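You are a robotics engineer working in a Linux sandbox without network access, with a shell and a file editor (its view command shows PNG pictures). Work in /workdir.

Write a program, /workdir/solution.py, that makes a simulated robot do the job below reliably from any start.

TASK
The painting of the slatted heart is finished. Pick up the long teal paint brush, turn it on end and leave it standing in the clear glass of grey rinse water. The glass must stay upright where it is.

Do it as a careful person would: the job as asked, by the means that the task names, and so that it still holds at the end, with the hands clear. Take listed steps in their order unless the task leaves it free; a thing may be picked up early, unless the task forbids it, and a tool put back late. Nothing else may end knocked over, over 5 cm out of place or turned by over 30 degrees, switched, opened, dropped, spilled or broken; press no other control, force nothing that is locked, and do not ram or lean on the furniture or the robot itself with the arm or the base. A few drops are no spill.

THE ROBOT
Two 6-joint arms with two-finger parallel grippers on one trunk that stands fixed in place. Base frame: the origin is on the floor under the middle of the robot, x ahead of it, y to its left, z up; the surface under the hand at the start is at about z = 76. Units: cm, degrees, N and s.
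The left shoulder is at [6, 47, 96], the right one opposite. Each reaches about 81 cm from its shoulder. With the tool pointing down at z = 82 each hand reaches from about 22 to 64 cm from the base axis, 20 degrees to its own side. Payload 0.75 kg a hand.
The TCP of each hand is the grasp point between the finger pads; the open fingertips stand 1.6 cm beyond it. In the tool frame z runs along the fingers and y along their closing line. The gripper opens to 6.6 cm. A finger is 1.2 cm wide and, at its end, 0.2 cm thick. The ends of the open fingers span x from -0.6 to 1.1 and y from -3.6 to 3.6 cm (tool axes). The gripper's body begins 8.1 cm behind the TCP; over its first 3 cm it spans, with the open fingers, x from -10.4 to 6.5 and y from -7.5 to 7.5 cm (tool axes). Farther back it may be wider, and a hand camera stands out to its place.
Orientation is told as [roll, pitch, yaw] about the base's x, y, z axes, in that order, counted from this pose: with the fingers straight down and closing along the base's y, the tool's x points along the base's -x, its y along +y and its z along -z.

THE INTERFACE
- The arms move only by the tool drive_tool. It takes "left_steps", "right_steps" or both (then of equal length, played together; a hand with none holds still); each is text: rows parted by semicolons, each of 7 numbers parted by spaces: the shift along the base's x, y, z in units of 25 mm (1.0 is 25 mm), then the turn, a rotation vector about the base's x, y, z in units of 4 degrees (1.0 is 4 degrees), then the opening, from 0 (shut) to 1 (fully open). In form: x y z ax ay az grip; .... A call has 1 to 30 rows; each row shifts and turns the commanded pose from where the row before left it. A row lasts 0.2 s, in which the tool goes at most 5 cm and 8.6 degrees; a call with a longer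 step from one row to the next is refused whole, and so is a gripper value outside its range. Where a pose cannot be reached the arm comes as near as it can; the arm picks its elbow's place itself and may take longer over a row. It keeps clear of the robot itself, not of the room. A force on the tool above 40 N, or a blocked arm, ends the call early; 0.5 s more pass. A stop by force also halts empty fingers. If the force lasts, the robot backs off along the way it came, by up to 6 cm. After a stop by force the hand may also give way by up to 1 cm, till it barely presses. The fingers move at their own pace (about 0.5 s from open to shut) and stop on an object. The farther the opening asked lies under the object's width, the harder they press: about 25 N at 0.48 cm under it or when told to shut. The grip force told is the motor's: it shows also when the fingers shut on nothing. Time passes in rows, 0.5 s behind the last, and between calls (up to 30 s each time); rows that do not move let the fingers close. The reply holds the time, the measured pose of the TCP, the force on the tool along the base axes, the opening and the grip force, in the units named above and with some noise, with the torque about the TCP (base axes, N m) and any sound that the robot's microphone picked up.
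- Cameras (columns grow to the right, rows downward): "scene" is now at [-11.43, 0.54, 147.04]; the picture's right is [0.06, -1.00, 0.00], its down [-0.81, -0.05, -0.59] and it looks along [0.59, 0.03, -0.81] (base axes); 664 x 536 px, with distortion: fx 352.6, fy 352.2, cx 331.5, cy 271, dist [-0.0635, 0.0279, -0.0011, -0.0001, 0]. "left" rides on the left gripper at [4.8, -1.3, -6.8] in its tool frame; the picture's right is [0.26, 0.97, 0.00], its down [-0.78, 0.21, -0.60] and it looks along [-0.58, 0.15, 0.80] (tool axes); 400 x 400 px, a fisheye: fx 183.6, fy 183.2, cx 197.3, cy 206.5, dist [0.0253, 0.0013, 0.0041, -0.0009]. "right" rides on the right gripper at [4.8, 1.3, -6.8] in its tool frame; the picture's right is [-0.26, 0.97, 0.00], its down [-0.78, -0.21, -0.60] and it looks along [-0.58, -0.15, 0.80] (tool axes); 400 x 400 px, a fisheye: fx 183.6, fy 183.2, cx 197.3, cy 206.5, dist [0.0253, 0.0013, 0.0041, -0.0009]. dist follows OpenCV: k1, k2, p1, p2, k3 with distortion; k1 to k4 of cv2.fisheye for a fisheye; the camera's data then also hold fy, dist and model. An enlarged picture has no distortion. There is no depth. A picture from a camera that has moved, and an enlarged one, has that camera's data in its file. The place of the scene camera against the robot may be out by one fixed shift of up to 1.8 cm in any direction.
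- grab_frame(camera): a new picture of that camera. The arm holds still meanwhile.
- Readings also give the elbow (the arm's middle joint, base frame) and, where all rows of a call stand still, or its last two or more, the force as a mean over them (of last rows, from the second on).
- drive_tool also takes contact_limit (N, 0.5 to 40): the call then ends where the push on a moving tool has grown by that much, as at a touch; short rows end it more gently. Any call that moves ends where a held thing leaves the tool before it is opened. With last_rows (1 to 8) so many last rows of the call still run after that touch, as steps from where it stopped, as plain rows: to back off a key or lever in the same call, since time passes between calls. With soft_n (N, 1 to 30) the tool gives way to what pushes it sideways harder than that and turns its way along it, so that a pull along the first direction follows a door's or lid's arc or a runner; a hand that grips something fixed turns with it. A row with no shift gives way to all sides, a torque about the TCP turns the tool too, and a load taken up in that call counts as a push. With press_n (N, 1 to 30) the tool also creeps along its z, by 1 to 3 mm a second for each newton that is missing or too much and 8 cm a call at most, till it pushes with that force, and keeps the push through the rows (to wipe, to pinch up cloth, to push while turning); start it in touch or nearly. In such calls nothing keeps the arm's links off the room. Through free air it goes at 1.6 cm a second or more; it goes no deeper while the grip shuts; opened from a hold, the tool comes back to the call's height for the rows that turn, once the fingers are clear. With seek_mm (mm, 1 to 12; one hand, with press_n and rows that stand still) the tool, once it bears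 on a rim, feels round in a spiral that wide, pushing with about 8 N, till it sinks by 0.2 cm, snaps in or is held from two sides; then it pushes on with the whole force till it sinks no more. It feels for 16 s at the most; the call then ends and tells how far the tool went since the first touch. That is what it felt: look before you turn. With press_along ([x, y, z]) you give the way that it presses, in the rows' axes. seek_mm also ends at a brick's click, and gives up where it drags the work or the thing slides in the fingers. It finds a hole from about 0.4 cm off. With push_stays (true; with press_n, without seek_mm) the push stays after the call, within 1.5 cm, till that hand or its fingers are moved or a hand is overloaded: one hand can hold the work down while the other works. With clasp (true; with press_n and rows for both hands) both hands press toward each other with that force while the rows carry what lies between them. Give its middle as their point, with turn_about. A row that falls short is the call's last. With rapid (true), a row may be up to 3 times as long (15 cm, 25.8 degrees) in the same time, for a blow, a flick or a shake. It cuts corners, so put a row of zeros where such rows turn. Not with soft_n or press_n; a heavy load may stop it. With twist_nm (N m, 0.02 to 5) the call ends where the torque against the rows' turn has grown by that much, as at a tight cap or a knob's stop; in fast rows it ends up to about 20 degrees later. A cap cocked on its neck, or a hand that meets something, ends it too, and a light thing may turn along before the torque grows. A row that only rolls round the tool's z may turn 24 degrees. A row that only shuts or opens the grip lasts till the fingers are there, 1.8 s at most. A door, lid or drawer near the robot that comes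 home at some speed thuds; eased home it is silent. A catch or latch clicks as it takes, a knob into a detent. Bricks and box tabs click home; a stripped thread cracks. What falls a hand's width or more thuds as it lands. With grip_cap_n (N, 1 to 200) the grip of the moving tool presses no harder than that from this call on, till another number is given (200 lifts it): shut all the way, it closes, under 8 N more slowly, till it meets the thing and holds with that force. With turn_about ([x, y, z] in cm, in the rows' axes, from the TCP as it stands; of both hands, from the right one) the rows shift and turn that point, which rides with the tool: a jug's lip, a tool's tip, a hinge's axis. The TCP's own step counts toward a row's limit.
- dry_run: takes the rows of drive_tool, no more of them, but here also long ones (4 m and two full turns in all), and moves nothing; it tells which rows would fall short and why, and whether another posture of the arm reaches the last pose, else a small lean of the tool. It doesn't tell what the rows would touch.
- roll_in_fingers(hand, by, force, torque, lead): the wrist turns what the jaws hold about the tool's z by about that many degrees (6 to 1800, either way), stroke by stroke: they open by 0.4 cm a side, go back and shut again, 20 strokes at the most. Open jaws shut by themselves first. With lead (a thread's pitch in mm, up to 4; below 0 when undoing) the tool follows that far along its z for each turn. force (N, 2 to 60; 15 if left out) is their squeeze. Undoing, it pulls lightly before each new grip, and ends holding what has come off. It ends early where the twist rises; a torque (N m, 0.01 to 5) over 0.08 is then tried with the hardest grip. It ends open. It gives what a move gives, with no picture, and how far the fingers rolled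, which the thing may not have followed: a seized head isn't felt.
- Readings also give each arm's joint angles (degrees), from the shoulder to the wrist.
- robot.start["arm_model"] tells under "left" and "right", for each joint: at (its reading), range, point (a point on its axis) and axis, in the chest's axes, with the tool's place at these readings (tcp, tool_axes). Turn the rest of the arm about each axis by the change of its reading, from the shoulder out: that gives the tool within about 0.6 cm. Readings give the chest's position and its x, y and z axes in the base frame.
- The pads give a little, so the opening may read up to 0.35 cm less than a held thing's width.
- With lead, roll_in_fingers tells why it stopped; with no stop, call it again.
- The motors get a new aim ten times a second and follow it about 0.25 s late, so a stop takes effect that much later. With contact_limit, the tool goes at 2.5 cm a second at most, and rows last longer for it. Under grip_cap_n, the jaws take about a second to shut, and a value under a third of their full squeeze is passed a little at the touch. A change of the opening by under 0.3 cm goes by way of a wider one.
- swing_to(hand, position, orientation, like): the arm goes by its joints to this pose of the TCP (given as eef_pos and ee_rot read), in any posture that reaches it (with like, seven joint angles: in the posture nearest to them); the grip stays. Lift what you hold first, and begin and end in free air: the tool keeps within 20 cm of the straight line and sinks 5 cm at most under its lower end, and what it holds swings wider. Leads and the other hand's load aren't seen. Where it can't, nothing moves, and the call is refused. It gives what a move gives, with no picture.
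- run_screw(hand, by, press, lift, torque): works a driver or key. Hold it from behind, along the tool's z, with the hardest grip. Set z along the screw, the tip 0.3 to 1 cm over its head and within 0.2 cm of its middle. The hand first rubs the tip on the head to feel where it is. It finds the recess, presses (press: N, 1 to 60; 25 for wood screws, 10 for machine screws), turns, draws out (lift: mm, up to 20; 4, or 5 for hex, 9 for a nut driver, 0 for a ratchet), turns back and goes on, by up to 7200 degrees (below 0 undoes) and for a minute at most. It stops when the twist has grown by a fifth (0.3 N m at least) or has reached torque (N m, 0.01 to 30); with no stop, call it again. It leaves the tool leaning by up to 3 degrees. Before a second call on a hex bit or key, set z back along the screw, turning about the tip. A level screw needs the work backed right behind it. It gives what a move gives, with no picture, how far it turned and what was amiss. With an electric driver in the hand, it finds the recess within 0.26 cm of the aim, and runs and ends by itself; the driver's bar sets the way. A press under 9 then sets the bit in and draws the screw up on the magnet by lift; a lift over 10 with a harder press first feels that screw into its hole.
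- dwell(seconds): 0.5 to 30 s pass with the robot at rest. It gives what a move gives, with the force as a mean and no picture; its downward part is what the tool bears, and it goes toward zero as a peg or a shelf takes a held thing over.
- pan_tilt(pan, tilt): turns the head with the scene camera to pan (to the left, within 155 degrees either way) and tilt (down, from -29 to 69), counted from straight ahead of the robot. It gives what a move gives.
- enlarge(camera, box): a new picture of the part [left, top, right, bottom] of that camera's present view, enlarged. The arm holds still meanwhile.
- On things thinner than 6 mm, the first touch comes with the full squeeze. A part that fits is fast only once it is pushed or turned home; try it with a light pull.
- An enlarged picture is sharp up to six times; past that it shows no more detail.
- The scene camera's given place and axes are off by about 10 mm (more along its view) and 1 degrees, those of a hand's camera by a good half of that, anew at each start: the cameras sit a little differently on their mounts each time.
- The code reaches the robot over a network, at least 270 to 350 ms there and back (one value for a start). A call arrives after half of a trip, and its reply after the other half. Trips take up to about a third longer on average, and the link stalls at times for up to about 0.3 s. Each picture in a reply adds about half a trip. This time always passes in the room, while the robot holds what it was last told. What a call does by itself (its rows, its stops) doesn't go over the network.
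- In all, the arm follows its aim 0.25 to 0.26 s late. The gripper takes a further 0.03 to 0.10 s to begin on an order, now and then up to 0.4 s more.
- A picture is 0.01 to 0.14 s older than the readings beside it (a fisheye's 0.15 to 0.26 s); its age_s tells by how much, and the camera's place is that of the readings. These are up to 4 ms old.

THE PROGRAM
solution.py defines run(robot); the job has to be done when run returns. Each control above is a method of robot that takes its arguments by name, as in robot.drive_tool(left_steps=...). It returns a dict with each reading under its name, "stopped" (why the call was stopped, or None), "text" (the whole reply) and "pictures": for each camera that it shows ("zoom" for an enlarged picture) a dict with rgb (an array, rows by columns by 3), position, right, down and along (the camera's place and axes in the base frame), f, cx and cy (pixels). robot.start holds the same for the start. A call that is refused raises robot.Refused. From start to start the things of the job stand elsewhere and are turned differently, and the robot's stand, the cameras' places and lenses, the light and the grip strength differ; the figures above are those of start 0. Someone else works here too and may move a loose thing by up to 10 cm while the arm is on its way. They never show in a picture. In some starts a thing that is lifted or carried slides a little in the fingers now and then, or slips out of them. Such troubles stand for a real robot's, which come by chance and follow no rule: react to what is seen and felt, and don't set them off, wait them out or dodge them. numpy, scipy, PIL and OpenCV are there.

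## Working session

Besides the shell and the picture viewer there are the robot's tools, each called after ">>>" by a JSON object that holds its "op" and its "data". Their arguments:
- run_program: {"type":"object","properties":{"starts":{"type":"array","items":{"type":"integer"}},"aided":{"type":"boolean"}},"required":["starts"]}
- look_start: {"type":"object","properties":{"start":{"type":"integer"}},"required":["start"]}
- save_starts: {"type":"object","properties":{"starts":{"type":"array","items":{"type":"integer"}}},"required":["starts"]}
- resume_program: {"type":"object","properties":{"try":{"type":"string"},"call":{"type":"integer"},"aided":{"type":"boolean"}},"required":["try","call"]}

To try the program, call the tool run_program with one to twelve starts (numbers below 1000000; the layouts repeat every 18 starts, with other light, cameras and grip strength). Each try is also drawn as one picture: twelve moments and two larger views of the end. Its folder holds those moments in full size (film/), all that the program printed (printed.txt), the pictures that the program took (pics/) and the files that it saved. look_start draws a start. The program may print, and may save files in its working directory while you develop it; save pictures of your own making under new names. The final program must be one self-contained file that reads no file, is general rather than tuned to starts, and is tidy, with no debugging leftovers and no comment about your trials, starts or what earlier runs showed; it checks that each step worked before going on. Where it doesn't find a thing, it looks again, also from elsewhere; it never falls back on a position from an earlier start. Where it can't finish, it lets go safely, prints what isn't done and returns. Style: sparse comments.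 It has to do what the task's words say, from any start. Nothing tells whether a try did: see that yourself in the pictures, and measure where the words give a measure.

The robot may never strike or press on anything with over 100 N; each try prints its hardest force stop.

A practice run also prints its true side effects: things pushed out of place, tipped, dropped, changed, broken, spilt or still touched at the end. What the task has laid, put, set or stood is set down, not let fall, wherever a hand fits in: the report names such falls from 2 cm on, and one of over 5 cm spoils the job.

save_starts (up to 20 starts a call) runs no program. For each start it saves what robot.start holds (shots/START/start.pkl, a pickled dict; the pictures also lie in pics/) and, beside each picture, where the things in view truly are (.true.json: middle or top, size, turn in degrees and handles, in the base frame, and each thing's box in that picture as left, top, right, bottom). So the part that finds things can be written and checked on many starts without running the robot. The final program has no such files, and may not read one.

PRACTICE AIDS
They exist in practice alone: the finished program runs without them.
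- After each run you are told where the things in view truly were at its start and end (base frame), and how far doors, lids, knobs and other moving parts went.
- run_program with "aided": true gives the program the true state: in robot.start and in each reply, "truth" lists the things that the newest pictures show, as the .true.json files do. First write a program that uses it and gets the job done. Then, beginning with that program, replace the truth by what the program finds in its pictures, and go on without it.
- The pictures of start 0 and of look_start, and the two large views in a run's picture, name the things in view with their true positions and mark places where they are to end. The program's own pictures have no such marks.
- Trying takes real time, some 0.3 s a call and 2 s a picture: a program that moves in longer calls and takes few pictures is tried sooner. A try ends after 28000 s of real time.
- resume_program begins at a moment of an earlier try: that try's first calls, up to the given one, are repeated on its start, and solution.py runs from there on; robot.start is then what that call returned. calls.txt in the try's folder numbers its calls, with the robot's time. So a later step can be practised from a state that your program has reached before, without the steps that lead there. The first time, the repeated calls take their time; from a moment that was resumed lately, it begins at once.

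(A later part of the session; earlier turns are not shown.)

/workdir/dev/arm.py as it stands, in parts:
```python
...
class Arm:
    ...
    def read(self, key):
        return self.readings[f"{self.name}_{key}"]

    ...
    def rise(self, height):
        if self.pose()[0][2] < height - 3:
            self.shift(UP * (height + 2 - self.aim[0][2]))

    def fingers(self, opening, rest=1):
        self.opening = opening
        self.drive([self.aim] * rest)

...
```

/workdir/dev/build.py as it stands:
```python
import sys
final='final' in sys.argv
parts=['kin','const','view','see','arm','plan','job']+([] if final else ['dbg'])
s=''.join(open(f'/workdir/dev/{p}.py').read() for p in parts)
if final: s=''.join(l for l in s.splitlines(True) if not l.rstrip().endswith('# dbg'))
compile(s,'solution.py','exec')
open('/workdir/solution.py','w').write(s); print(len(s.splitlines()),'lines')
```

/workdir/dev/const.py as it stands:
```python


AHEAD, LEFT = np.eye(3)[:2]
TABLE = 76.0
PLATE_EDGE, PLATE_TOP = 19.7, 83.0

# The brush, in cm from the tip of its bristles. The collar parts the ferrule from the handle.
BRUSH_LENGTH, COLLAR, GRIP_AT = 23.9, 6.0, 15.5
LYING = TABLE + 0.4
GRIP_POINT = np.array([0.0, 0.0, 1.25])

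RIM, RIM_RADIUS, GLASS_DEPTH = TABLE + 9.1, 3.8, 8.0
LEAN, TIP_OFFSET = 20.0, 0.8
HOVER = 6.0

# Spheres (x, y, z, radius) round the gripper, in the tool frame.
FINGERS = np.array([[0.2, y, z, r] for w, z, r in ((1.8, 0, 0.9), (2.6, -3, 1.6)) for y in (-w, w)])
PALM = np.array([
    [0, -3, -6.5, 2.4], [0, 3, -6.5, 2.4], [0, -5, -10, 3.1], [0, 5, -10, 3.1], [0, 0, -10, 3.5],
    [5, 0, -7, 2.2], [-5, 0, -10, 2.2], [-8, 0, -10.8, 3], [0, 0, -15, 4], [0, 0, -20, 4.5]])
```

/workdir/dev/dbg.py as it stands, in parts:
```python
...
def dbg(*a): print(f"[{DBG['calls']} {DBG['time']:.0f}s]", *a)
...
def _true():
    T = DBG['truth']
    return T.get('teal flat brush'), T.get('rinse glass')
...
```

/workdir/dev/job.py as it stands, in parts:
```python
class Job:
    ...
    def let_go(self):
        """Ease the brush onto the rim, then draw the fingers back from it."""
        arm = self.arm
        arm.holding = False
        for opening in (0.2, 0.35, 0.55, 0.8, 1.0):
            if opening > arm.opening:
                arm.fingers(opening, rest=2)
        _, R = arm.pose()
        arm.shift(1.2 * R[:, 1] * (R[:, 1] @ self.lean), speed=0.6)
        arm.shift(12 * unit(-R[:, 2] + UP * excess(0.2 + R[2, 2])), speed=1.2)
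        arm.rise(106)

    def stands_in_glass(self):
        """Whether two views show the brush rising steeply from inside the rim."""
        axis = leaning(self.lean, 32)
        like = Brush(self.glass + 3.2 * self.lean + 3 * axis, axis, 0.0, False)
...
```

View /workdir/runs/019_start3/film.png

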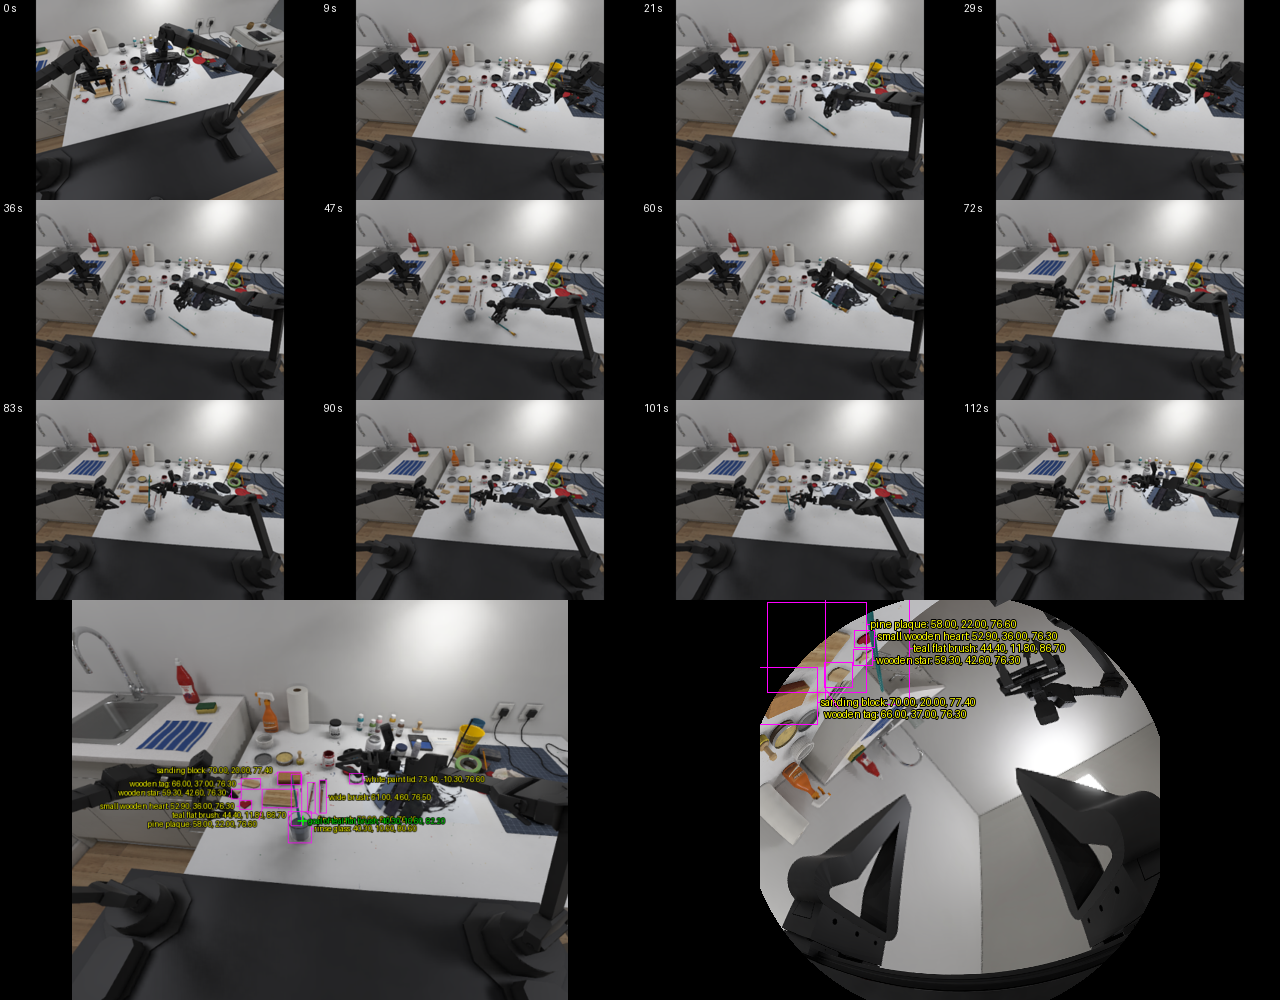

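```bash
cd /workdir; sed -n '8,90p' runs/019_start3/printed.txt | grep -v -E "sight|fit cost" | cut -c1-210 | head -60
```

```text
[5 16s]    mv right [ 35.66 -13.89  91.92] lag [-0.43 -0.61  0.27] [ 0.  1. -1.] F [-9.5, -11.3, -0.3] w 4.59 0.1 [48, 21, 88, 1, 71, -17] 
[6 16s] hand look [ 38.88 -19.3   76.4 ] -108.7 score 20.2 True lateral -4.81 ([37.0, -18.7, 76.4], -116.0)
[7 18s]    mv right [ 40.22 -15.46  83.84] lag [-0.23 -0.13  0.46] [ 1.  1. -0.] F [1.6, 2.0, 5.7] w 4.0 0.1 [42, 31, 89, 0, 60, -30] 
[8 19s]    mv right [ 40.03 -15.91  83.38] lag [-0.22 -0.1   0.19] [1. 1. 0.] F [4.0, 3.6, 3.0] w 4.0 0.1 [42, 31, 90, 0, 59, -29] 
[9 19s] hand look [ 35.52 -13.14  76.4 ] -121.7 score 9.5 True lateral 5.3 ([34.8, -12.4, 76.4], -127.0)
Setback: the brush is not where it was
[10 21s]    mv right [ 39.97 -15.99  83.28] lag [-0.28 -0.18  0.09] [0. 1. 0.] F [3.4, 2.2, 3.1] w 4.0 0.1 [42, 31, 90, 0, 59, -29] 
[11 24s]    mv right [ 40.26 -15.69 104.8 ] lag [ 0.01  0.12 -1.2 ] [-1.  2.  0.] F [-5.0, -4.3, -8.3] w 4.0 0.0 [42, 23, 60, 0, 98, -29] 
[12 25s]    mv right [ 40.33 -15.71 105.14] lag [ 0.08  0.1  -0.86] [-0.  2.  0.] F [-6.3, -4.7, -7.9] w 6.58 0.2 [42, 23, 60, 0, 99, -29] 
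[12 25s] travel right lift 0 rows 12 room [5.0, 5.0, 5.0, 5.0, 5.0, 5.0] [ 14.55 -15.16 106.17   0.01  89.03  14.5 ]
[13 29s]    mv right [ 33.15 -40.09 106.2 ] lag [ 0.15 -0.09  0.2 ] [0. 1. 1.] F [11.1, 4.6, 5.9] w 6.58 0.2 [14, -14, 105, 0, 90, 13] 
[14 29s] survey brush [ 36.59 -12.76  76.4 ] -126 18.0 glass [41.49  9.24 85.1 ] ([34.8, -12.4, 76.4], -127.0) [40.3, 10.6, 80.6]
[14 29s] plan right (0, 0) 0.8284968688222931
[14 29s] travel right lift 0 rows 18 room [5.0, 5.0, 5.0, 5.0, 5.0, 5.0] [48.62 30.45 73.45 -0.01 76.14 -5.11]
[15 36s]    mv right [ 38.38 -10.67  91.63] lag [-0.31 -0.77 -0.02] [ 0.  1. -1.] F [-11.6, -12.2, -1.6] w 4.61 0.2 [48, 29, 75, 1, 76, -5] 
[16 36s] hand look [ 36.62 -13.17  76.4 ] -121.6 score 19.3 True lateral 0.16 ([34.8, -12.4, 76.4], -127.0)
[17 38s]    mv right [38.81 -9.69 84.25] lag [ 0.02 -0.31  0.58] [ 0.  1. -1.] F [2.9, 2.6, 4.2] w 3.99 0.0 [49, 35, 80, 0, 64, -10] 
[18 40s]    mv right [38.46 -9.94 83.5 ] lag [-0.   -0.1   0.43] [ 1.  0. -0.] F [2.0, 2.4, 4.7] w 3.99 0.1 [49, 36, 81, 0, 63, -10] 
[19 40s] hand look [ 36.01 -12.83  76.4 ] -120.7 score 16.6 True lateral 0.63 ([34.8, -12.4, 76.4], -127.0)
[20 42s]    mv right [ 37.99 -10.03  80.08] lag [ 0.17 -0.35  0.46] [ 1.  1. -0.] F [2.7, 2.2, 4.6] w 3.28 0.0 [49, 38, 83, 0, 59, -10] 
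[21 43s]    mv right [ 37.93 -10.01  78.42] lag [ 0.11 -0.33  0.38] [ 1.  1. -0.] F [2.8, 3.4, 5.6] w 3.28 0.1 [49, 40, 83, 0, 56, -10] 
[22 45s]    mv right [ 37.84 -10.05  78.01] lag [ 0.02 -0.37  0.32] [ 1.  1. -0.] F [2.5, 2.7, 3.6] w 3.28 0.2 [49, 41, 84, 0, 56, -10] 
[23 46s]    mv right [37.82 -9.99 77.65] lag [-0.   -0.31  0.31] [ 1.  1. -0.] F [3.1, 1.8, 5.4] w 3.28 0.1 [49, 41, 84, 0, 55, -10] 
[24 47s]    mv right [ 37.76 -10.03  77.43] lag [-0.06 -0.35  0.44] [ 1.  1. -0.] F [4.0, 4.6, 8.1] w 3.28 0.1 [49, 41, 84, 0, 55, -10] 
[25 48s]    mv right [ 37.78 -10.03  77.43] lag [-0.04 -0.35  0.79] [ 1.  0. -0.] F [-3.0, -3.8, 12.1] w 3.28 0.1 [49, 41, 84, 0, 55, -10] 
[26 50s]    mv right [ 37.8  -10.02  77.42] lag [-0.02 -0.34  1.13] [ 1.  0. -1.] F [-1.1, -1.9, 17.8] w 3.28 0.1 [49, 41, 84, 0, 55, -10] 
[27 51s]    mv right [ 37.78 -10.02  77.42] lag [-0.04 -0.34  0.14] [ 1.  0. -1.] F [0.9, -0.6, 4.6] w 3.28 0.0 [49, 41, 84, 0, 55, -10] 
[28 51s] hand look [ 34.74 -13.88  76.4 ] -120.0 score 15.2 False lateral 0.7 ([34.8, -12.4, 76.4], -127.0)
[29 53s]    mv right [ 37.64 -10.18  77.44] lag [-0.18 -0.5   0.16] [ 0.  1. -0.] F [-6.2, -9.5, 4.3] w 1.6 0.1 [49, 41, 84, 0, 55, -10] 
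[30 54s]    mv right [ 37.64 -10.17  77.43] lag [-0.18 -0.49  0.15] [ 0.  1. -0.] F [-3.8, -5.5, 3.8] w 0.65 33.3 [49, 41, 84, 0, 55, -10] 
[31 56s]    mv right [ 37.12 -10.68  80.4 ] lag [-0.7  -1.   -1.88] [-1.  2. -0.] F [-1.2, -2.0, -8.1] w 0.65 33.3 [49, 38, 83, 0, 61, -10] 
[32 59s]    mv right [ 37.84  -9.7  102.56] lag [ 0.02 -0.02 -1.44] [-1.  2. -0.] F [-4.6, -4.6, -8.1] w 0.62 33.2 [50, 30, 54, 0, 98, -10] 
[32 59s] travel left lift 0 rows 20 room [5.0, 5.0, 5.0, 5.0, 5.0, 5.0] [ 17.99 -25.15 137.34  55.06  46.73 -82.51]
[33 65s]    mv left [ 30.91  26.48 101.61] lag [0.1  0.08 0.14] [-0.  2. -1.] F [13.3, -2.2, 2.1] w 6.6 0.0 [17, -24, 136, 54, 50, -82] 
[34 65s] travel right lift 8 rows 26 room [5.0, 5.0, 5.0, 5.0, 5.0, np.float64(3.6)] [ 42.21  39.51  69.33 107.15  49.06 -95.31]
[35 72s]    mv right [ 44.93   8.01 105.7 ] lag [-0.21  0.07  0.04] [0. 0. 1.] F [2.0, 1.0, 4.6] w 0.62 33.1 [42, 40, 69, 106, 50, -94] 
[36 73s]    mv right [ 45.27   7.98 103.6 ] lag [-0.09  0.1  -0.02] [-0.  0.  0.] F [1.6, 2.8, 4.5] w 0.62 32.8 [42, 42, 70, 109, 50, -98] 
[38 73s] measure tip [-0.26 -1.27  5.27] axis [-0.43  0.08 -0.9 ] hold [0.99 0.09 0.07] 14.94 G [39.2  11.69 84.86] centre err [-0.28  0.28 -0.56] foot [90.5, 112.9] glass [40.3, 10.6, 80.6] 0
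[39 76s]    mv right [ 43.58  10.   102.41] lag [-0.03 -0.22 -0.59] [0. 1. 1.] F [-13.3, -15.1, 0.8] w 0.62 33.4 [45, 43, 68, 105, 48, -99] 
[40 77s]    mv right [ 43.49  10.32 102.61] lag [-0.05 -0.21 -0.96] [-0.  1.  1.] F [-12.7, -13.4, -0.1] w 0.62 33.4 [45, 43, 67, 104, 47, -98] 
[42 77s] measure tip [-0.8  -0.22  3.68] axis [-0.34 -0.   -0.94] hold [0.99 0.08 0.06] 14.73 G [39.3  11.71 85.  ] centre err [-0.35  0.14 -0.48] foot [89.0, 112.1] glass [40.3, 10.6, 80.6] 0
[43 80s]    mv right [ 43.69  10.61 101.23] lag [ 0.15 -0.17 -0.16] [0. 0. 0.] F [0.7, 2.7, 5.2] w 0.62 33.3 [45, 44, 67, 106, 47, -102] 
[44 82s]    mv right [ 43.5   10.55 100.4 ] lag [ 0.16 -0.18 -0.19] [0. 0. 0.] F [2.2, 2.3, 5.0] w 0.62 33.2 [45, 45, 68, 107, 47, -104] 
[46 82s] measure tip [-0.5   0.17  1.27] axis [-0.33  0.01 -0.94] hold [0.99 0.09 0.06] 14.75 G [39.17 11.73 85.12] centre err [-0.28  0.09 -0.44] foot [86.5, 109.8] glass [40.3, 10.6, 80.6] 0
[47 86s]    mv right [43.15 10.36 96.74] lag [ 0.1  -0.22 -0.08] [0. 0. 0.] F [3.5, 2.7, 5.4] w 0.62 32.9 [45, 47, 70, 112, 49, -110] 
[49 86s] measure tip [-0.74  0.06 -2.38] axis [-0.33  0.01 -0.94] hold [0.99 0.09 0.07] 14.77 G [38.99 11.71 85.11] centre err [-0.27  0.13 -0.41] foot [82.8, 106.0] glass [40.3, 10.6, 80.6] 0
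[50 89s]    mv right [43.08 10.29 93.68] lag [ 0.09 -0.25 -0.02] [0. 0. 0.] F [3.3, 2.5, 3.7] w 0.62 33.0 [45, 50, 71, 114, 50, -115] 
[52 89s] measure tip [-0.67  0.   -5.63] axis [-0.32  0.01 -0.95] hold [0.99 0.08 0.07] 14.89 G [38.93 11.71 85.15] centre err [-0.3   0.06 -0.53] foot [79.7, 102.9] glass [40.3, 10.6, 80.6] 0
[53 93s]    mv right [42.87 10.31 91.3 ] lag [ 0.01 -0.25 -0.34] [-0.  1.  0.] F [-4.0, -4.6, 5.1] w 0.62 33.3 [46, 53, 71, 116, 51, -117] 
[54 94s]    mv right [42.82 10.31 91.27] lag [-0.12 -0.25 -0.68] [-0.  1.  1.] F [-5.0, -4.2, 2.8] w 0.62 33.2 [46, 53, 71, 116, 51, -117] 
[55 95s]    mv right [42.75 10.29 91.22] lag [-0.32 -0.26 -1.07] [-0.  1.  1.] F [-5.4, -5.3, 1.4] w 0.62 33.2 [46, 53, 71, 116, 51, -117] 
[57 95s] measure tip [-1.04 -0.09 -7.94] axis [-0.33  0.   -0.94] hold [0.99 0.08 0.07] 14.85 G [38.83 11.68 85.08] centre err [-0.25  0.07 -0.48] foot [77.3, 100.5] glass [40.3, 10.6, 80.6] 0
[58 98s]    mv right [42.72 10.29 91.17] lag [-0.35 -0.26 -1.12] [-1.  1.  1.] F [-4.7, -6.1, 0.1] w 1.35 0.0 [45, 53, 71, 115, 51, -116] 
[59 100s]    mv right [42.83 10.33 91.28] lag [-0.24 -0.22 -1.01] [-0.  1.  1.] F [0.4, 0.3, 1.6] w 2.32 0.1 [45, 53, 71, 116, 51, -116] 
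[60 101s]    mv right [42.82 10.32 91.25] lag [-0.25 -0.23 -1.04] [-0.  1.  1.] F [-2.1, -2.5, 1.0] w 3.62 0.0 [45, 53, 71, 116, 51, -116] 
[61 103s]    mv right [42.81 10.28 91.23] lag [-0.26 -0.27 -1.06] [-0.  1.  1.] F [-3.2, -3.8, 1.3] w 5.27 0.0 [45, 53, 71, 116, 51, -116] 
[62 104s]    mv right [42.78 10.28 91.19] lag [-0.29 -0.27 -1.1 ] [-0.  1.  1.] F [-5.2, -3.6, -0.1] w 6.59 0.0 [45, 53, 71, 115, 51, -116] 
[63 105s]    mv right [43.69 10.39 91.48] lag [-0.5  -0.15 -0.51] [-0.  1.  1.] F [-13.9, -14.2, 6.0] w 6.59 0.0 [45, 54, 68, 114, 51, -114] 
[64 108s]    mv right [44.12 -1.24 92.29] lag [-0.1  -0.01 -2.06] [-1.  2.  0.] F [13.4, 9.7, -9.2] w 6.59 0.1 [34, 41, 92, 112, 62, -122] 
[65 110s]    mv right [ 44.18  -1.13 105.65] lag [-0.04  0.1  -2.35] [-1.  3.  1.] F [0.0, -0.4, -6.4] w 6.59 0.1 [34, 27, 88, 101, 57, -100] 
```

```bash
cd /workdir; cat >> dev/dbg.py <<'E'
def dbg_state(job, tag):
    job.robot.grab_frame(camera='scene'); B, G = _true()
    if B and G:
        c = np.array(B['centre']) - G['centre']; h = B['foot_top_z'][1] - B['foot_top_z'][0]
        th = np.arccos(min(1, (h - 0.25) / 23.9))
        dbg('TRUE', tag, 'centre', c[:2], 'lean', round(np.degrees(th), 1), 'tip at', round(np.hypot(*c[:2]) - 11.95 * np.sin(th), 1), B['foot_top_z'], 'tilt', B['tilt'], 'yaw', B['yaw'], G['centre'], G['tilt'])
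E
python3 - <<'E'
s=open('/workdir/dev/job.py').read()
s=s.replace("""                arm.fingers(opening, rest=2)
        _, R""","""                arm.fingers(opening, rest=2)
                dbg_state(self, opening)  # dbg
        _, R""")
s=s.replace("""        arm.rise(106)

    def stands""","""        arm.rise(106)
        dbg_state(self, 'back')  # dbg
        self.robot.dwell(seconds=20); dbg_state(self, 'later')  # dbg

    def stands""")
open('/workdir/dev/job.py','w').write(s)
E
sed -i 's/^LEAN, TIP_OFFSET = .*/LEAN, TIP_OFFSET = 12.0, -0.6/; s/23.9, 6.0, 15.5/23.9, 5.7, 15.5/' dev/const.py; sed -i 's/5\.95/6.25/g' dev/dbg.py; python3 dev/build.py
```

```text
1078 lines
```

>>> {"op": "run_program", "data": {"starts": [1,5,9], "aided": true}}

```text
start 1: the program ran to its end; ended at 188 s after 107 calls; force stops 0; side effects: none; picture: runs/020_start1/film.png
truly, at the start (base frame, cm): teal flat brush middle [38.0, -10.4, 76.4], turned 139.0 degrees; rinse glass middle [41.2, 13.2, 80.6], turned -104.0 degrees
truly, at the end (base frame, cm): teal flat brush middle [45.3, 12.4, 86.8], turned 172.0 degrees; rinse glass middle [41.2, 13.2, 80.6], turned -104.0 degrees; fine brush middle [69.9, 9.1, 76.4], turned -2.0 degrees; wide brush middle [71.0, 4.6, 76.5], turned 2.0 degrees; small wooden heart middle [62.9, 36.0, 76.3], turned -80.0 degrees; pine plaque middle [68.0, 22.0, 76.6], turned -90.0 degrees
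  -0.11 -1.1 ] [-0.  0.] (12.9, True)
[89 146s]   sight left f 479 rim [1.22 0.66 0.74] [-0.01  0.01] (10.0, False)
[89 146s]   fit cost 0.1 n 2
[89 146s] measure tip [ 0.63  0.02 -7.94] axis [-0.2  -0.01 -0.98] hold [ 1.   -0.01 -0.03] 15.11 G [41.47 12.97 85.14] centre err [-0.07  0.13 -0.33] foot [77.3, 101.1] glass [41.2, 13.2, 80.6] 0
[90 150s]    mv right [45.18 11.89 92.02] lag [-0.07 -0.13 -1.08] [-1.  1.  0.] F [-0.6, 0.5, 1.0] w 1.28 0.1 [44, 60, 58, 115, 53, -115] 
[91 150s] TRUE 0.2 centre [ 3.3 -0.1] lean 11.1 tip at 1.0 [77.2, 100.9] tilt 93 yaw 177.0 [41.2, 13.2, 80.6] 0
[92 152s]    mv right [45.17 11.89 92.02] lag [-0.08 -0.13 -1.08] [-1.  1.  0.] F [-0.5, -0.4, 1.0] w 2.27 0.1 [44, 60, 58, 115, 53, -115] 
[93 152s] TRUE 0.35 centre [ 3.7 -0.2] lean 12.3 tip at 1.2 [77.2, 100.8] tilt 94 yaw 176.0 [41.2, 13.2, 80.6] 0
[94 153s]    mv right [45.17 11.89 92.02] lag [-0.08 -0.13 -1.08] [-1.  1.  0.] F [0.0, 0.0, 1.1] w 3.59 0.1 [44, 60, 58, 115, 53, -115] 
[95 153s] TRUE 0.55 centre [ 4.2 -0.3] lean 13.4 tip at 1.4 [77.1, 100.6] tilt 95 yaw 175.0 [41.2, 13.2, 80.6] 0
[96 155s]    mv right [45.17 11.89 92.02] lag [-0.08 -0.13 -1.08] [-1.  1.  0.] F [0.3, 0.6, 1.3] w 5.28 0.0 [44, 60, 58, 115, 53, -115] 
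[97 155s] TRUE 0.8 centre [ 4.5 -0.5] lean 20.1 tip at 0.4 [77.1, 99.8] tilt 101 yaw 174.0 [41.2, 13.2, 80.6] 0
[98 157s]    mv right [45.17 11.89 92.02] lag [-0.08 -0.13 -1.08] [-1.  1.  0.] F [-1.0, 0.0, 1.1] w 6.57 0.1 [44, 60, 58, 115, 53, -115] 
[99 157s] TRUE 1.0 centre [ 4.5 -0.8] lean 26.7 tip at -0.8 [77.0, 98.6] tilt 116 yaw 172.0 [41.2, 13.2, 80.6] 0
[100 159s]    mv right [46.03 12.   91.88] lag [-0.37 -0.05 -0.98] [-1.  1.  1.] F [-17.1, -17.4, 6.6] w 6.57 0.1 [44, 62, 54, 114, 53, -113] 
[101 162s]    mv right [46.57  0.5  92.39] lag [-0.03  0.22 -2.83] [-2.  2.  0.] F [15.0, 11.3, -9.7] w 6.57 0.1 [34, 48, 82, 113, 66, -122] 
[102 164s]    mv right [ 46.75   0.51 104.82] lag [ 0.15  0.23 -3.18] [-2.  3.  1.] F [-0.8, -0.4, -7.4] w 6.57 0.0 [34, 35, 79, 105, 61, -105] 
[103 164s] TRUE back centre [ 4.1 -0.8] lean 35.1 tip at -2.7 [76.9, 96.7] tilt 127 yaw 172.0 [41.2, 13.2, 80.6] 0
[105 186s] TRUE later centre [ 4.1 -0.8] lean 35.1 tip at -2.7 [76.9, 96.7] tilt 127 yaw 172.0 [41.2, 13.2, 80.6] 0
[106 186s]   sight scene f 1762 rim [-1.15 -0.14 -1.19] [-0.  0.] (12.6, False)
[107 186s]   sight left f 473 rim [1.21 0.69 0.7 ] [-0.02  0.01] (14.1, False)
[107 186s] final crossing [ 3.   -0.58] lean 37.5
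The brush stands in the glass.

start 5: the program ran to its end; ended at 111 s after 61 calls; force stops 0; side effects: none; picture: runs/020_start5/film.png
truly, at the start (base frame, cm): teal flat brush middle [33.8, -11.1, 76.4], turned -26.0 degrees; rinse glass middle [37.3, 8.2, 80.6], turned -134.0 degrees
truly, at the end (base frame, cm): teal flat brush middle [41.8, 9.0, 87.3], turned -169.0 degrees; rinse glass middle [37.3, 8.2, 80.6], turned -134.0 degrees; small wooden heart middle [57.9, 31.0, 76.3], turned -80.0 degrees; fine brush middle [64.9, 4.0, 76.4], turned -2.0 degrees; wide brush middle [66.0, -0.4, 76.5], turned 2.0 degrees; wooden star middle [64.3, 37.6, 76.3], turned -70.0 degrees; pine plaque middle [63.0, 17.0, 76.6], turned -90.0 degrees; wooden tag middle [71.0, 32.0, 76.3], turned -102.0 degrees; sanding block middle [75.0, 15.0, 77.4], turned -85.0 degrees
 
[42 70s]   sight scene f 1658 rim [ 0.19 -0.1   1.52] [-0. -0.] (10.9, True)
[43 70s]   sight left f 429 rim [ 2.42 -0.69  2.22] [-0.05  0.06] (8.4, True)
[43 70s]   fit cost 0.0 n 2
[43 70s] measure tip [ 0.46 -0.02 -7.82] axis [-0.19 -0.06 -0.98] hold [ 1.   -0.01 -0.01] 15.44 G [36.83  8.46 85.09] centre err [-0.02  0.   -0.22] foot [77.3, 101.1] glass [37.3, 8.2, 80.6] 0
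[44 73s]    mv right [40.63  8.18 92.33] lag [-0.1  -0.08 -0.24] [-0.  1.  1.] F [-8.5, -6.8, 1.8] w 1.37 0.1 [42, 56, 65, 104, 68, -112] 
[45 73s] TRUE 0.2 centre [3.  0.7] lean 11.1 tip at 0.8 [77.2, 100.9] tilt 95 yaw -161.0 [37.3, 8.2, 80.6] 0
[46 76s]    mv right [40.63  8.18 92.34] lag [-0.1  -0.08 -0.23] [-0.  1.  1.] F [0.5, 0.1, 0.1] w 2.34 0.1 [42, 56, 65, 104, 68, -112] 
[47 76s] TRUE 0.35 centre [3.4 0.7] lean 11.1 tip at 1.2 [77.1, 100.8] tilt 96 yaw -162.0 [37.3, 8.2, 80.6] 0
[48 78s]    mv right [40.64  8.19 92.36] lag [-0.09 -0.07 -0.21] [-0.  1.  1.] F [-0.5, -0.2, 1.3] w 3.64 0.1 [42, 56, 65, 104, 68, -112] 
[49 78s] TRUE 0.55 centre [3.9 0.8] lean 13.4 tip at 1.2 [77.1, 100.6] tilt 97 yaw -163.0 [37.3, 8.2, 80.6] 0
[50 80s]    mv right [40.62  8.19 92.35] lag [-0.11 -0.07 -0.22] [-0.  1.  1.] F [0.3, 0.7, -1.1] w 5.26 0.1 [42, 56, 65, 104, 68, -112] 
[51 80s] TRUE 0.8 centre [4.3 0.9] lean 17.8 tip at 0.7 [77.1, 100.1] tilt 98 yaw -165.0 [37.3, 8.2, 80.6] 0
[52 81s]    mv right [40.63  8.2  92.36] lag [-0.1  -0.06 -0.21] [-0.  1.  1.] F [-8.3, -7.4, 1.9] w 6.53 0.1 [42, 56, 65, 104, 68, -112] 
[53 81s] TRUE 1.0 centre [4.4 0.9] lean 22.7 tip at -0.1 [77.1, 99.4] tilt 102 yaw -165.0 [37.3, 8.2, 80.6] 0
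[54 83s]    mv right [41.63  8.5  91.87] lag [-0.2  -0.08 -0.45] [-0.  1.  1.] F [-19.5, -15.2, 7.0] w 6.53 0.0 [41, 59, 60, 103, 68, -110] 
[55 86s]    mv right [45.07 -2.67 92.6 ] lag [-0.01  0.06 -2.08] [-1.  3.  1.] F [18.1, 12.7, -9.6] w 6.53 0.1 [29, 51, 76, 98, 79, -113] 
[56 88s]    mv right [ 45.28  -2.53 105.35] lag [ 0.2   0.2  -2.65] [-1.  3.  1.] F [-2.7, -1.1, -8.1] w 6.53 0.0 [29, 39, 71, 95, 78, -96] 
[57 88s] TRUE back centre [4.5 0.8] lean 32.1 tip at -1.8 [77.0, 97.5] tilt 107 yaw -169.0 [37.3, 8.2, 80.6] 0
[59 110s] TRUE later centre [4.5 0.8] lean 32.1 tip at -1.8 [77.0, 97.5] tilt 107 yaw -169.0 [37.3, 8.2, 80.6] 0
[60 110s]   sight scene f 1658 rim [ 0.15 -0.09  1.51] [-0. -0.] (10.5, True)
[61 110s]   sight left f 418 rim [ 2.34 -0.32  2.55] [-0.05  0.05] (8.6, True)
[61 110s] final crossing [2.9  0.43] lean 37.3
The brush stands in the glass.

start 9: the program ran to its end; ended at 120 s after 61 calls; force stops 0; side effects: none; picture: runs/020_start9/film.png
truly, at the start (base frame, cm): teal flat brush middle [34.3, 9.3, 76.4], turned -29.0 degrees; rinse glass middle [52.0, 31.6, 80.6], turned 101.0 degrees; small wooden heart middle [57.9, 51.0, 76.3], turned -80.0 degrees; pine plaque middle [63.0, 37.0, 76.6], turned -90.0 degrees
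truly, at the end (base frame, cm): teal flat brush middle [56.3, 31.2, 86.8], turned 170.0 degrees; rinse glass middle [52.0, 31.6, 80.6], turned 101.0 degrees; small wooden heart middle [57.9, 51.0, 76.3], turned -80.0 degrees; pine plaque middle [63.0, 37.0, 76.6], turned -90.0 degrees; wooden star middle [64.3, 57.6, 76.3], turned -70.0 degrees; wooden tag middle [71.0, 52.0, 76.3], turned -102.0 degrees; sanding block middle [75.0, 35.0, 77.4], turned -85.0 degrees; fine brush middle [64.9, 24.1, 76.4], turned -2.0 degrees; paint-clogged sandpaper middle [78.5, 58.5, 76.0]; wide brush middle [66.0, 19.6, 76.5], turned 2.0 degrees; slatted wooden heart middle [72.9, -11.8, 76.4], turned 154.0 degrees
cene f 1938 rim [-2.39 -2.23  2.21] [-0. -0.] (10.5, True)
[43 77s]   sight right f 642 rim [ 0.11 -0.83 -0.57] [ 0.02 -0.  ] (13.1, True)
[43 77s]   fit cost 0.1 n 2
[43 77s] measure tip [ 0.52  0.15 -7.63] axis [-0.24 -0.07 -0.97] hold [ 1.   -0.02 -0.06] 16.42 G [52.2  31.89 85.09] centre err [ 0.   -0.07 -0.46] foot [77.7, 101.3] glass [52.0, 31.6, 80.6] 0
[44 82s]    mv left [56.13 34.21 93.37] lag [-0.22  0.02 -0.13] [-1.  0. -0.] F [-3.5, 0.9, -0.1] w 1.35 0.1 [-7, 36, 106, 107, 77, -130] 
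[45 82s] TRUE 0.2 centre [ 4.3 -0.4] lean 35.5 tip at -2.6 [76.9, 96.6] tilt 53 yaw 170.0 [52.0, 31.6, 80.6] 0
[46 84s]    mv left [56.14 34.21 93.38] lag [-0.21  0.02 -0.12] [-1.  0. -0.] F [1.3, -0.3, 0.2] w 2.36 0.0 [-7, 36, 106, 107, 77, -130] 
[47 84s] TRUE 0.35 centre [ 4.3 -0.4] lean 35.5 tip at -2.6 [76.9, 96.6] tilt 53 yaw 170.0 [52.0, 31.6, 80.6] 0
[48 86s]    mv left [56.14 34.21 93.39] lag [-0.21  0.02 -0.11] [-1.  0. -0.] F [-5.4, -1.0, 0.5] w 3.65 0.0 [-7, 36, 106, 107, 77, -130] 
[49 86s] TRUE 0.55 centre [ 4.3 -0.4] lean 35.5 tip at -2.6 [76.9, 96.6] tilt 53 yaw 170.0 [52.0, 31.6, 80.6] 0
[50 88s]    mv left [56.17 34.2  93.39] lag [-0.18  0.01 -0.11] [-1.  0. -0.] F [2.5, 0.1, -0.6] w 5.25 0.0 [-7, 36, 105, 107, 77, -130] 
[51 88s] TRUE 0.8 centre [ 4.3 -0.4] lean 35.5 tip at -2.6 [76.9, 96.6] tilt 53 yaw 170.0 [52.0, 31.6, 80.6] 0
[52 90s]    mv left [56.16 34.19 93.39] lag [-0.19 -0.   -0.11] [-1.  0. -0.] F [-3.0, -0.6, 0.9] w 6.55 0.1 [-7, 36, 105, 106, 77, -130] 
[53 90s] TRUE 1.0 centre [ 4.3 -0.4] lean 35.5 tip at -2.6 [76.9, 96.6] tilt 53 yaw 170.0 [52.0, 31.6, 80.6] 0
[54 92s]    mv left [57.05 34.61 93.13] lag [-0.31 -0.11 -0.11] [-1.  1. -0.] F [-14.0, -2.8, 5.3] w 6.55 0.0 [-7, 37, 103, 106, 77, -129] 
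[55 95s]    mv left [51.93 45.1  94.2 ] lag [ 0.03 -0.04 -1.4 ] [-2.  2. -0.] F [12.8, 4.2, -9.1] w 6.55 0.0 [-23, 33, 109, 94, 87, -128] 
[56 97s]    mv left [ 51.94  45.24 106.55] lag [ 0.04  0.1  -1.45] [-2.  2. -0.] F [-1.1, -1.1, -6.6] w 6.55 0.1 [-24, 18, 105, 92, 87, -108] 
[57 97s] TRUE back centre [ 4.3 -0.4] lean 35.5 tip at -2.6 [76.9, 96.6] tilt 53 yaw 170.0 [52.0, 31.6, 80.6] 0
[59 118s] TRUE later centre [ 4.3 -0.4] lean 35.5 tip at -2.6 [76.9, 96.6] tilt 53 yaw 170.0 [52.0, 31.6, 80.6] 0
[60 118s]   sight scene f 1962 rim [-2.39 -2.21  2.28] [-0. -0.] (15.9, False)
[61 118s]   sight right f 648 rim [-0.03 -1.78  0.25] [0.02 0.01] (16.8, False)
[61 118s] final crossing [ 3.04 -0.2 ] lean 39.0
The brush stands in the glass.
```

```bash
cd /workdir; sed -i 's/^LEAN, TIP_OFFSET = .*/LEAN, TIP_OFFSET = 23.0, 1.1/' dev/const.py; grep -v -E "   mv |fit cost|TRUE" runs/020_start1/printed.txt | cut -c1-200 | head -50; grep -E "   mv " runs/020_start1/printed.txt | awk 'NR>14 && NR<34' | cut -c1-190
```

```text
[0 0s] travel left lift 0 rows 12 room [5.0, 5.0, 5.0, 5.0, 5.0, 5.0] [ 14.51 -15.17 106.17   0.01  89.04  14.46]
[1 4s] travel right lift 0 rows 14 room [5.0, 5.0, 5.0, 5.0, 5.0, 5.0] [ 14.55 -15.14 106.16   0.01  89.03  14.49]
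[4 9s] survey brush [ 39.08 -11.13  76.4 ] 138 17.7 glass [41.2  12.14 85.1 ] ([38.0, -10.4, 76.4], 139.0) [41.2, 13.2, 80.6]
[4 9s] plan right (0, 0) 1.1137139752825966
[4 9s] travel right lift 0 rows 16 room [5.0, 5.0, 5.0, 5.0, 5.0, 5.0] [43.15 29.52 75.04  0.05 75.45 84.59]
[6 16s] hand look [ 37.06 -10.19  76.4 ] 139.1 score 19.4 True lateral 0.05 ([38.0, -10.4, 76.4], 139.0)
[9 19s] hand look [ 37.18 -10.28  76.4 ] 139.0 score 17.9 True lateral -0.06 ([38.0, -10.4, 76.4], 139.0)
[17 29s] hand look [ 40.56 -18.09  76.4 ] 140.0 score 15.8 True lateral -3.58 ([41.2, -18.3, 76.4], 139.0)
Setback: the brush is not between the fingers
[20 37s] travel right lift 0 rows 14 room [5.0, 5.0, 5.0, 5.0, 5.0, 5.0] [ 14.55 -15.14 106.16   0.01  89.03  14.49]
[22 41s] survey brush [ 40.16 -17.86  76.4 ] 139 18.0 glass [39.31 13.03 85.1 ] ([41.2, -18.3, 76.4], 139.0) [41.2, 13.2, 80.6]
[22 41s] plan right (0, 0) 1.147602739304082
[22 41s] travel right lift 0 rows 12 room [5.0, 5.0, 5.0, 5.0, 5.0, 5.0] [36.04 22.92 85.9   0.05 71.19 77.09]
[24 47s] hand look [ 40.24 -18.11  76.4 ] 139.2 score 20.8 True lateral 0.46 ([41.2, -18.3, 76.4], 139.0)
[27 50s] hand look [ 40.28 -18.14  76.4 ] 139.2 score 17.7 True lateral 0.03 ([41.2, -18.3, 76.4], 139.0)
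[35 61s] hand look [ 39.78 -17.6   76.4 ] 139.2 score 16.3 False lateral 0.11 ([41.2, -18.3, 76.4], 139.0)
Setback: right arm stopped: stopped in row 9 (right hand): the held thing left the tool; the commanded pose is now the measured one
[42 74s] travel right lift 0 rows 10 room [5.0, 5.0, 5.0, 5.0, 5.0, 5.0] [ 14.55 -15.14 106.16   0.01  89.03  14.49]
[44 77s] survey brush [ 41.56 -20.2   76.4 ] 142 19.0 glass [39.44 12.75 85.1 ] ([42.4, -20.4, 76.4], 142.0) [41.2, 13.2, 80.6]
[44 77s] plan right (0, 0) 1.136394200078369
[44 77s] travel right lift 0 rows 12 room [5.0, 5.0, 5.0, 5.0, 5.0, 5.0] [32.68 22.93 85.88  0.05 71.2  70.8 ]
[46 82s] hand look [ 41.5 -20.2  76.4] 142.0 score 20.8 True lateral 0.53 ([42.4, -20.4, 76.4], 142.0)
[49 86s] hand look [ 41.51 -20.25  76.4 ] 142.1 score 17.8 True lateral -0.08 ([42.4, -20.4, 76.4], 142.0)
[57 96s] hand look [ 41.05 -19.83  76.4 ] 142.1 score 16.4 False lateral 0.06 ([42.4, -20.4, 76.4], 142.0)
[61 104s] travel left lift 0 rows 18 room [5.0, 5.0, 5.0, 5.0, 5.0, 5.0] [ -11.11  -15.92  123.87   46.92   81.89 -105.52]
[63 109s] travel right lift 8 rows 38 room [5.0, 5.0, 5.0, 5.0, 5.0, np.float64(4.2)] [ 45.78  42.87  61.89 104.23  46.85 -98.44]
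[68 122s]   sight scene f 1404 rim [ 0.95  0.14 -1.18] [-0.  0.] (15.6, True)
[69 122s]   sight left f 407 rim [3.29 0.89 0.68] [-0.02  0.01] (13.3, True)
[69 122s] measure tip [-1.44 -0.38  4.07] axis [-0.21 -0.02 -0.98] hold [ 1.    0.   -0.02] 15.28 G [41.44 12.79 84.98] centre err [-0.11  0.3  -0.25] foot [89.2, 113.0] glass [41.2, 13.2, 80.6] 0
[72 126s]   sight scene f 1429 rim [-1.1   0.05 -1.06] [-0.  0.] (15.9, True)
[73 126s]   sight left f 408 rim [1.26 0.8  0.79] [-0.02  0.01] (13.2, True)
[73 126s] measure tip [0.63 0.02 4.04] axis [-0.2  -0.   -0.98] hold [ 1.   -0.   -0.02] 15.13 G [41.47 12.82 85.03] centre err [-0.14  0.26 -0.26] foot [89.2, 113.0] glass [41.2, 13.2, 80.6] 0
[76 131s]   sight scene f 1515 rim [-1.18  0.02 -1.06] [-0.  0.] (15.8, True)
[77 131s]   sight left f 431 rim [1.22 0.83 0.78] [-0.02  0.01] (13.8, True)
[77 131s] measure tip [ 0.76 -0.01  1.46] axis [-0.19  0.01 -0.98] hold [ 1.   -0.   -0.02] 15.14 G [41.49 12.85 85.1 ] centre err [-0.12  0.22 -0.22] foot [86.6, 110.4] glass [41.2, 13.2, 80.6] 0
[79 135s]   sight scene f 1685 rim [-1.16 -0.01 -1.19] [-0.  0.] (16.5, True)
[80 135s]   sight left f 476 rim [1.22 0.73 0.69] [-0.02  0.01] (14.4, True)
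[80 135s] measure tip [ 0.81 -0.06 -2.51] axis [-0.19  0.   -0.98] hold [ 1.   -0.   -0.02] 15.12 G [41.47 12.9  85.09] centre err [-0.06  0.2  -0.19] foot [82.6, 106.4] glass [41.2, 13.2, 80.6] 0
[84 141s]   sight scene f 1783 rim [-1.19 -0.09 -1.13] [-0.  0.] (16.3, True)
[85 141s]   sight left f 495 rim [1.26 0.65 0.68] [-0.01  0.01] (13.5, True)
[85 141s] measure tip [ 0.32 -0.28 -5.98] axis [-0.21 -0.01 -0.98] hold [ 1.   -0.01 -0.03] 15.03 G [41.5  12.94 85.06] centre err [-0.09  0.05 -0.2 ] foot [79.1, 102.9] glass [41.2, 13.2, 80.6] 0
[88 146s]   sight scene f 1742 rim [-1.2  -0.11 -1.1 ] [-0.  0.] (12.9, True)
[89 146s]   sight left f 479 rim [1.22 0.66 0.74] [-0.01  0.01] (10.0, False)
[89 146s] measure tip [ 0.63  0.02 -7.94] axis [-0.2  -0.01 -0.98] hold [ 1.   -0.01 -0.03] 15.11 G [41.47 12.97 85.14] centre err [-0.07  0.13 -0.33] foot [77.3, 101.1] glass [41.2, 13.2, 80.6] 0
[106 186s]   sight scene f 1762 rim [-1.15 -0.14 -1.19] [-0.  0.] (12.6, False)
[107 186s]   sight left f 473 rim [1.21 0.69 0.7 ] [-0.02  0.01] (14.1, False)
[107 186s] final crossing [ 3.   -0.58] lean 37.5
The brush stands in the glass.
[20 37s]    mv right [ 39.86 -12.58 105.88] lag [-0.02  0.04 -0.12] [-0. -0. -0.] F [5.1, 4.4, 3.4] w 6.57 0.0 [45, 27, 51, 0, 102, 86] 
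[21 41s]    mv right [ 33.18 -39.97 106.12] lag [0.18 0.03 0.12] [ 0.  1. -0.] F [11.4, 2.9, 6.2] w 6.57 0.0 [14, -14, 105, 1, 90, 14] 
[23 47s]    mv right [ 42.51 -20.66  92.04] lag [-0.33 -0.46  0.39] [-0.  0.  0.] F [-11.2, -8.2, -0.9] w 4.56 0.1 [36, 22, 87, 0, 72, 77] 
[25 49s]    mv right [ 43.15 -20.05  83.9 ] lag [-0.11 -0.08  0.64] [ 0. -1.  0.] F [3.5, 1.0, 5.6] w 3.99 0.0 [36, 29, 92, 0, 58, 77] 
[26 50s]    mv right [ 42.81 -20.35  83.44] lag [-0.23 -0.    0.43] [-0. -1.  0.] F [-5.1, -2.8, 2.3] w 3.99 0.1 [36, 30, 92, 0, 59, 77] 
[28 52s]    mv right [ 42.96 -20.46  80.28] lag [-0.24  0.    0.66] [-0. -1.  0.] F [2.4, 1.3, 4.7] w 3.31 0.1 [36, 33, 93, 0, 54, 76] 
[29 54s]    mv right [ 43.05 -20.52  78.4 ] lag [-0.15 -0.06  0.56] [-0. -1.  0.] F [1.9, 2.8, 5.0] w 3.31 0.2 [36, 35, 94, 0, 52, 76] 
[30 56s]    mv right [ 43.03 -20.53  78.  ] lag [-0.17 -0.07  0.51] [-0. -1.  0.] F [1.7, 0.5, 5.1] w 3.31 0.0 [36, 36, 94, 0, 51, 76] 
[31 57s]    mv right [ 43.02 -20.53  77.69] lag [-0.18 -0.07  0.55] [-0. -1.  0.] F [2.3, 1.7, 5.1] w 3.31 0.1 [36, 36, 94, 0, 51, 76] 
[32 58s]    mv right [ 43.06 -20.5   77.66] lag [-0.14 -0.04  0.87] [-0. -1.  0.] F [-1.2, -1.4, 12.9] w 3.2 0.1 [36, 36, 94, 0, 50, 76] 
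[33 59s]    mv right [ 43.09 -20.5   77.65] lag [-0.11 -0.04  1.21] [-0. -1.  0.] F [-4.3, -3.3, 16.8] w 3.15 0.1 [36, 36, 94, 0, 50, 76] 
[34 61s]    mv right [ 43.03 -20.55  77.66] lag [-0.17 -0.09  0.26] [-0. -1.  0.] F [0.9, -0.2, 3.5] w 3.31 0.1 [36, 36, 94, 0, 50, 76] 
[36 62s]    mv right [ 43.03 -20.55  77.66] lag [-0.17 -0.09  0.26] [-0. -1.  0.] F [8.3, 5.5, 4.3] w 1.65 0.6 [36, 36, 94, 0, 50, 76] 
[37 64s]    mv right [ 43.03 -20.53  77.65] lag [-0.17 -0.07  0.25] [-0. -1.  0.] F [7.7, 5.4, 3.6] w 0.65 19.5 [36, 36, 94, 0, 50, 76] 
[38 66s]    mv right [ 42.39 -20.97  80.83] lag [-0.81 -0.51 -1.57] [-1.  1.  0.] F [-1.1, -0.1, -9.4] w 0.66 19.9 [36, 32, 93, 0, 57, 76] 
[39 68s]    mv right [ 43.12 -20.46  95.09] lag [-0.08  0.   -8.91] [-1.  1.  0.] F [1.8, 1.1, 5.7] w 0.0 14.4 [36, 22, 80, 0, 80, 76] stopped in row 9 (right hand): the held thing left the 
[40 70s]    mv right [ 43.05 -20.5   94.92] lag [-0.07 -0.04 -0.17] [-0.  0.  0.] F [-5.3, -3.7, -2.7] w 2.6 0.1 [36, 22, 80, 0, 79, 76] 
[41 72s]    mv right [ 43.19 -20.41 104.58] lag [ 0.07  0.05 -1.42] [-1.  1.  0.] F [-6.9, -5.3, -7.8] w 2.6 0.1 [36, 22, 62, 0, 99, 76] 
[42 74s]    mv right [ 43.15 -20.36 104.68] lag [ 0.03  0.1  -1.32] [-1.  1.  0.] F [9.3, 8.0, 7.3] w 6.61 0.1 [36, 22, 62, 0, 99, 76] 
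```

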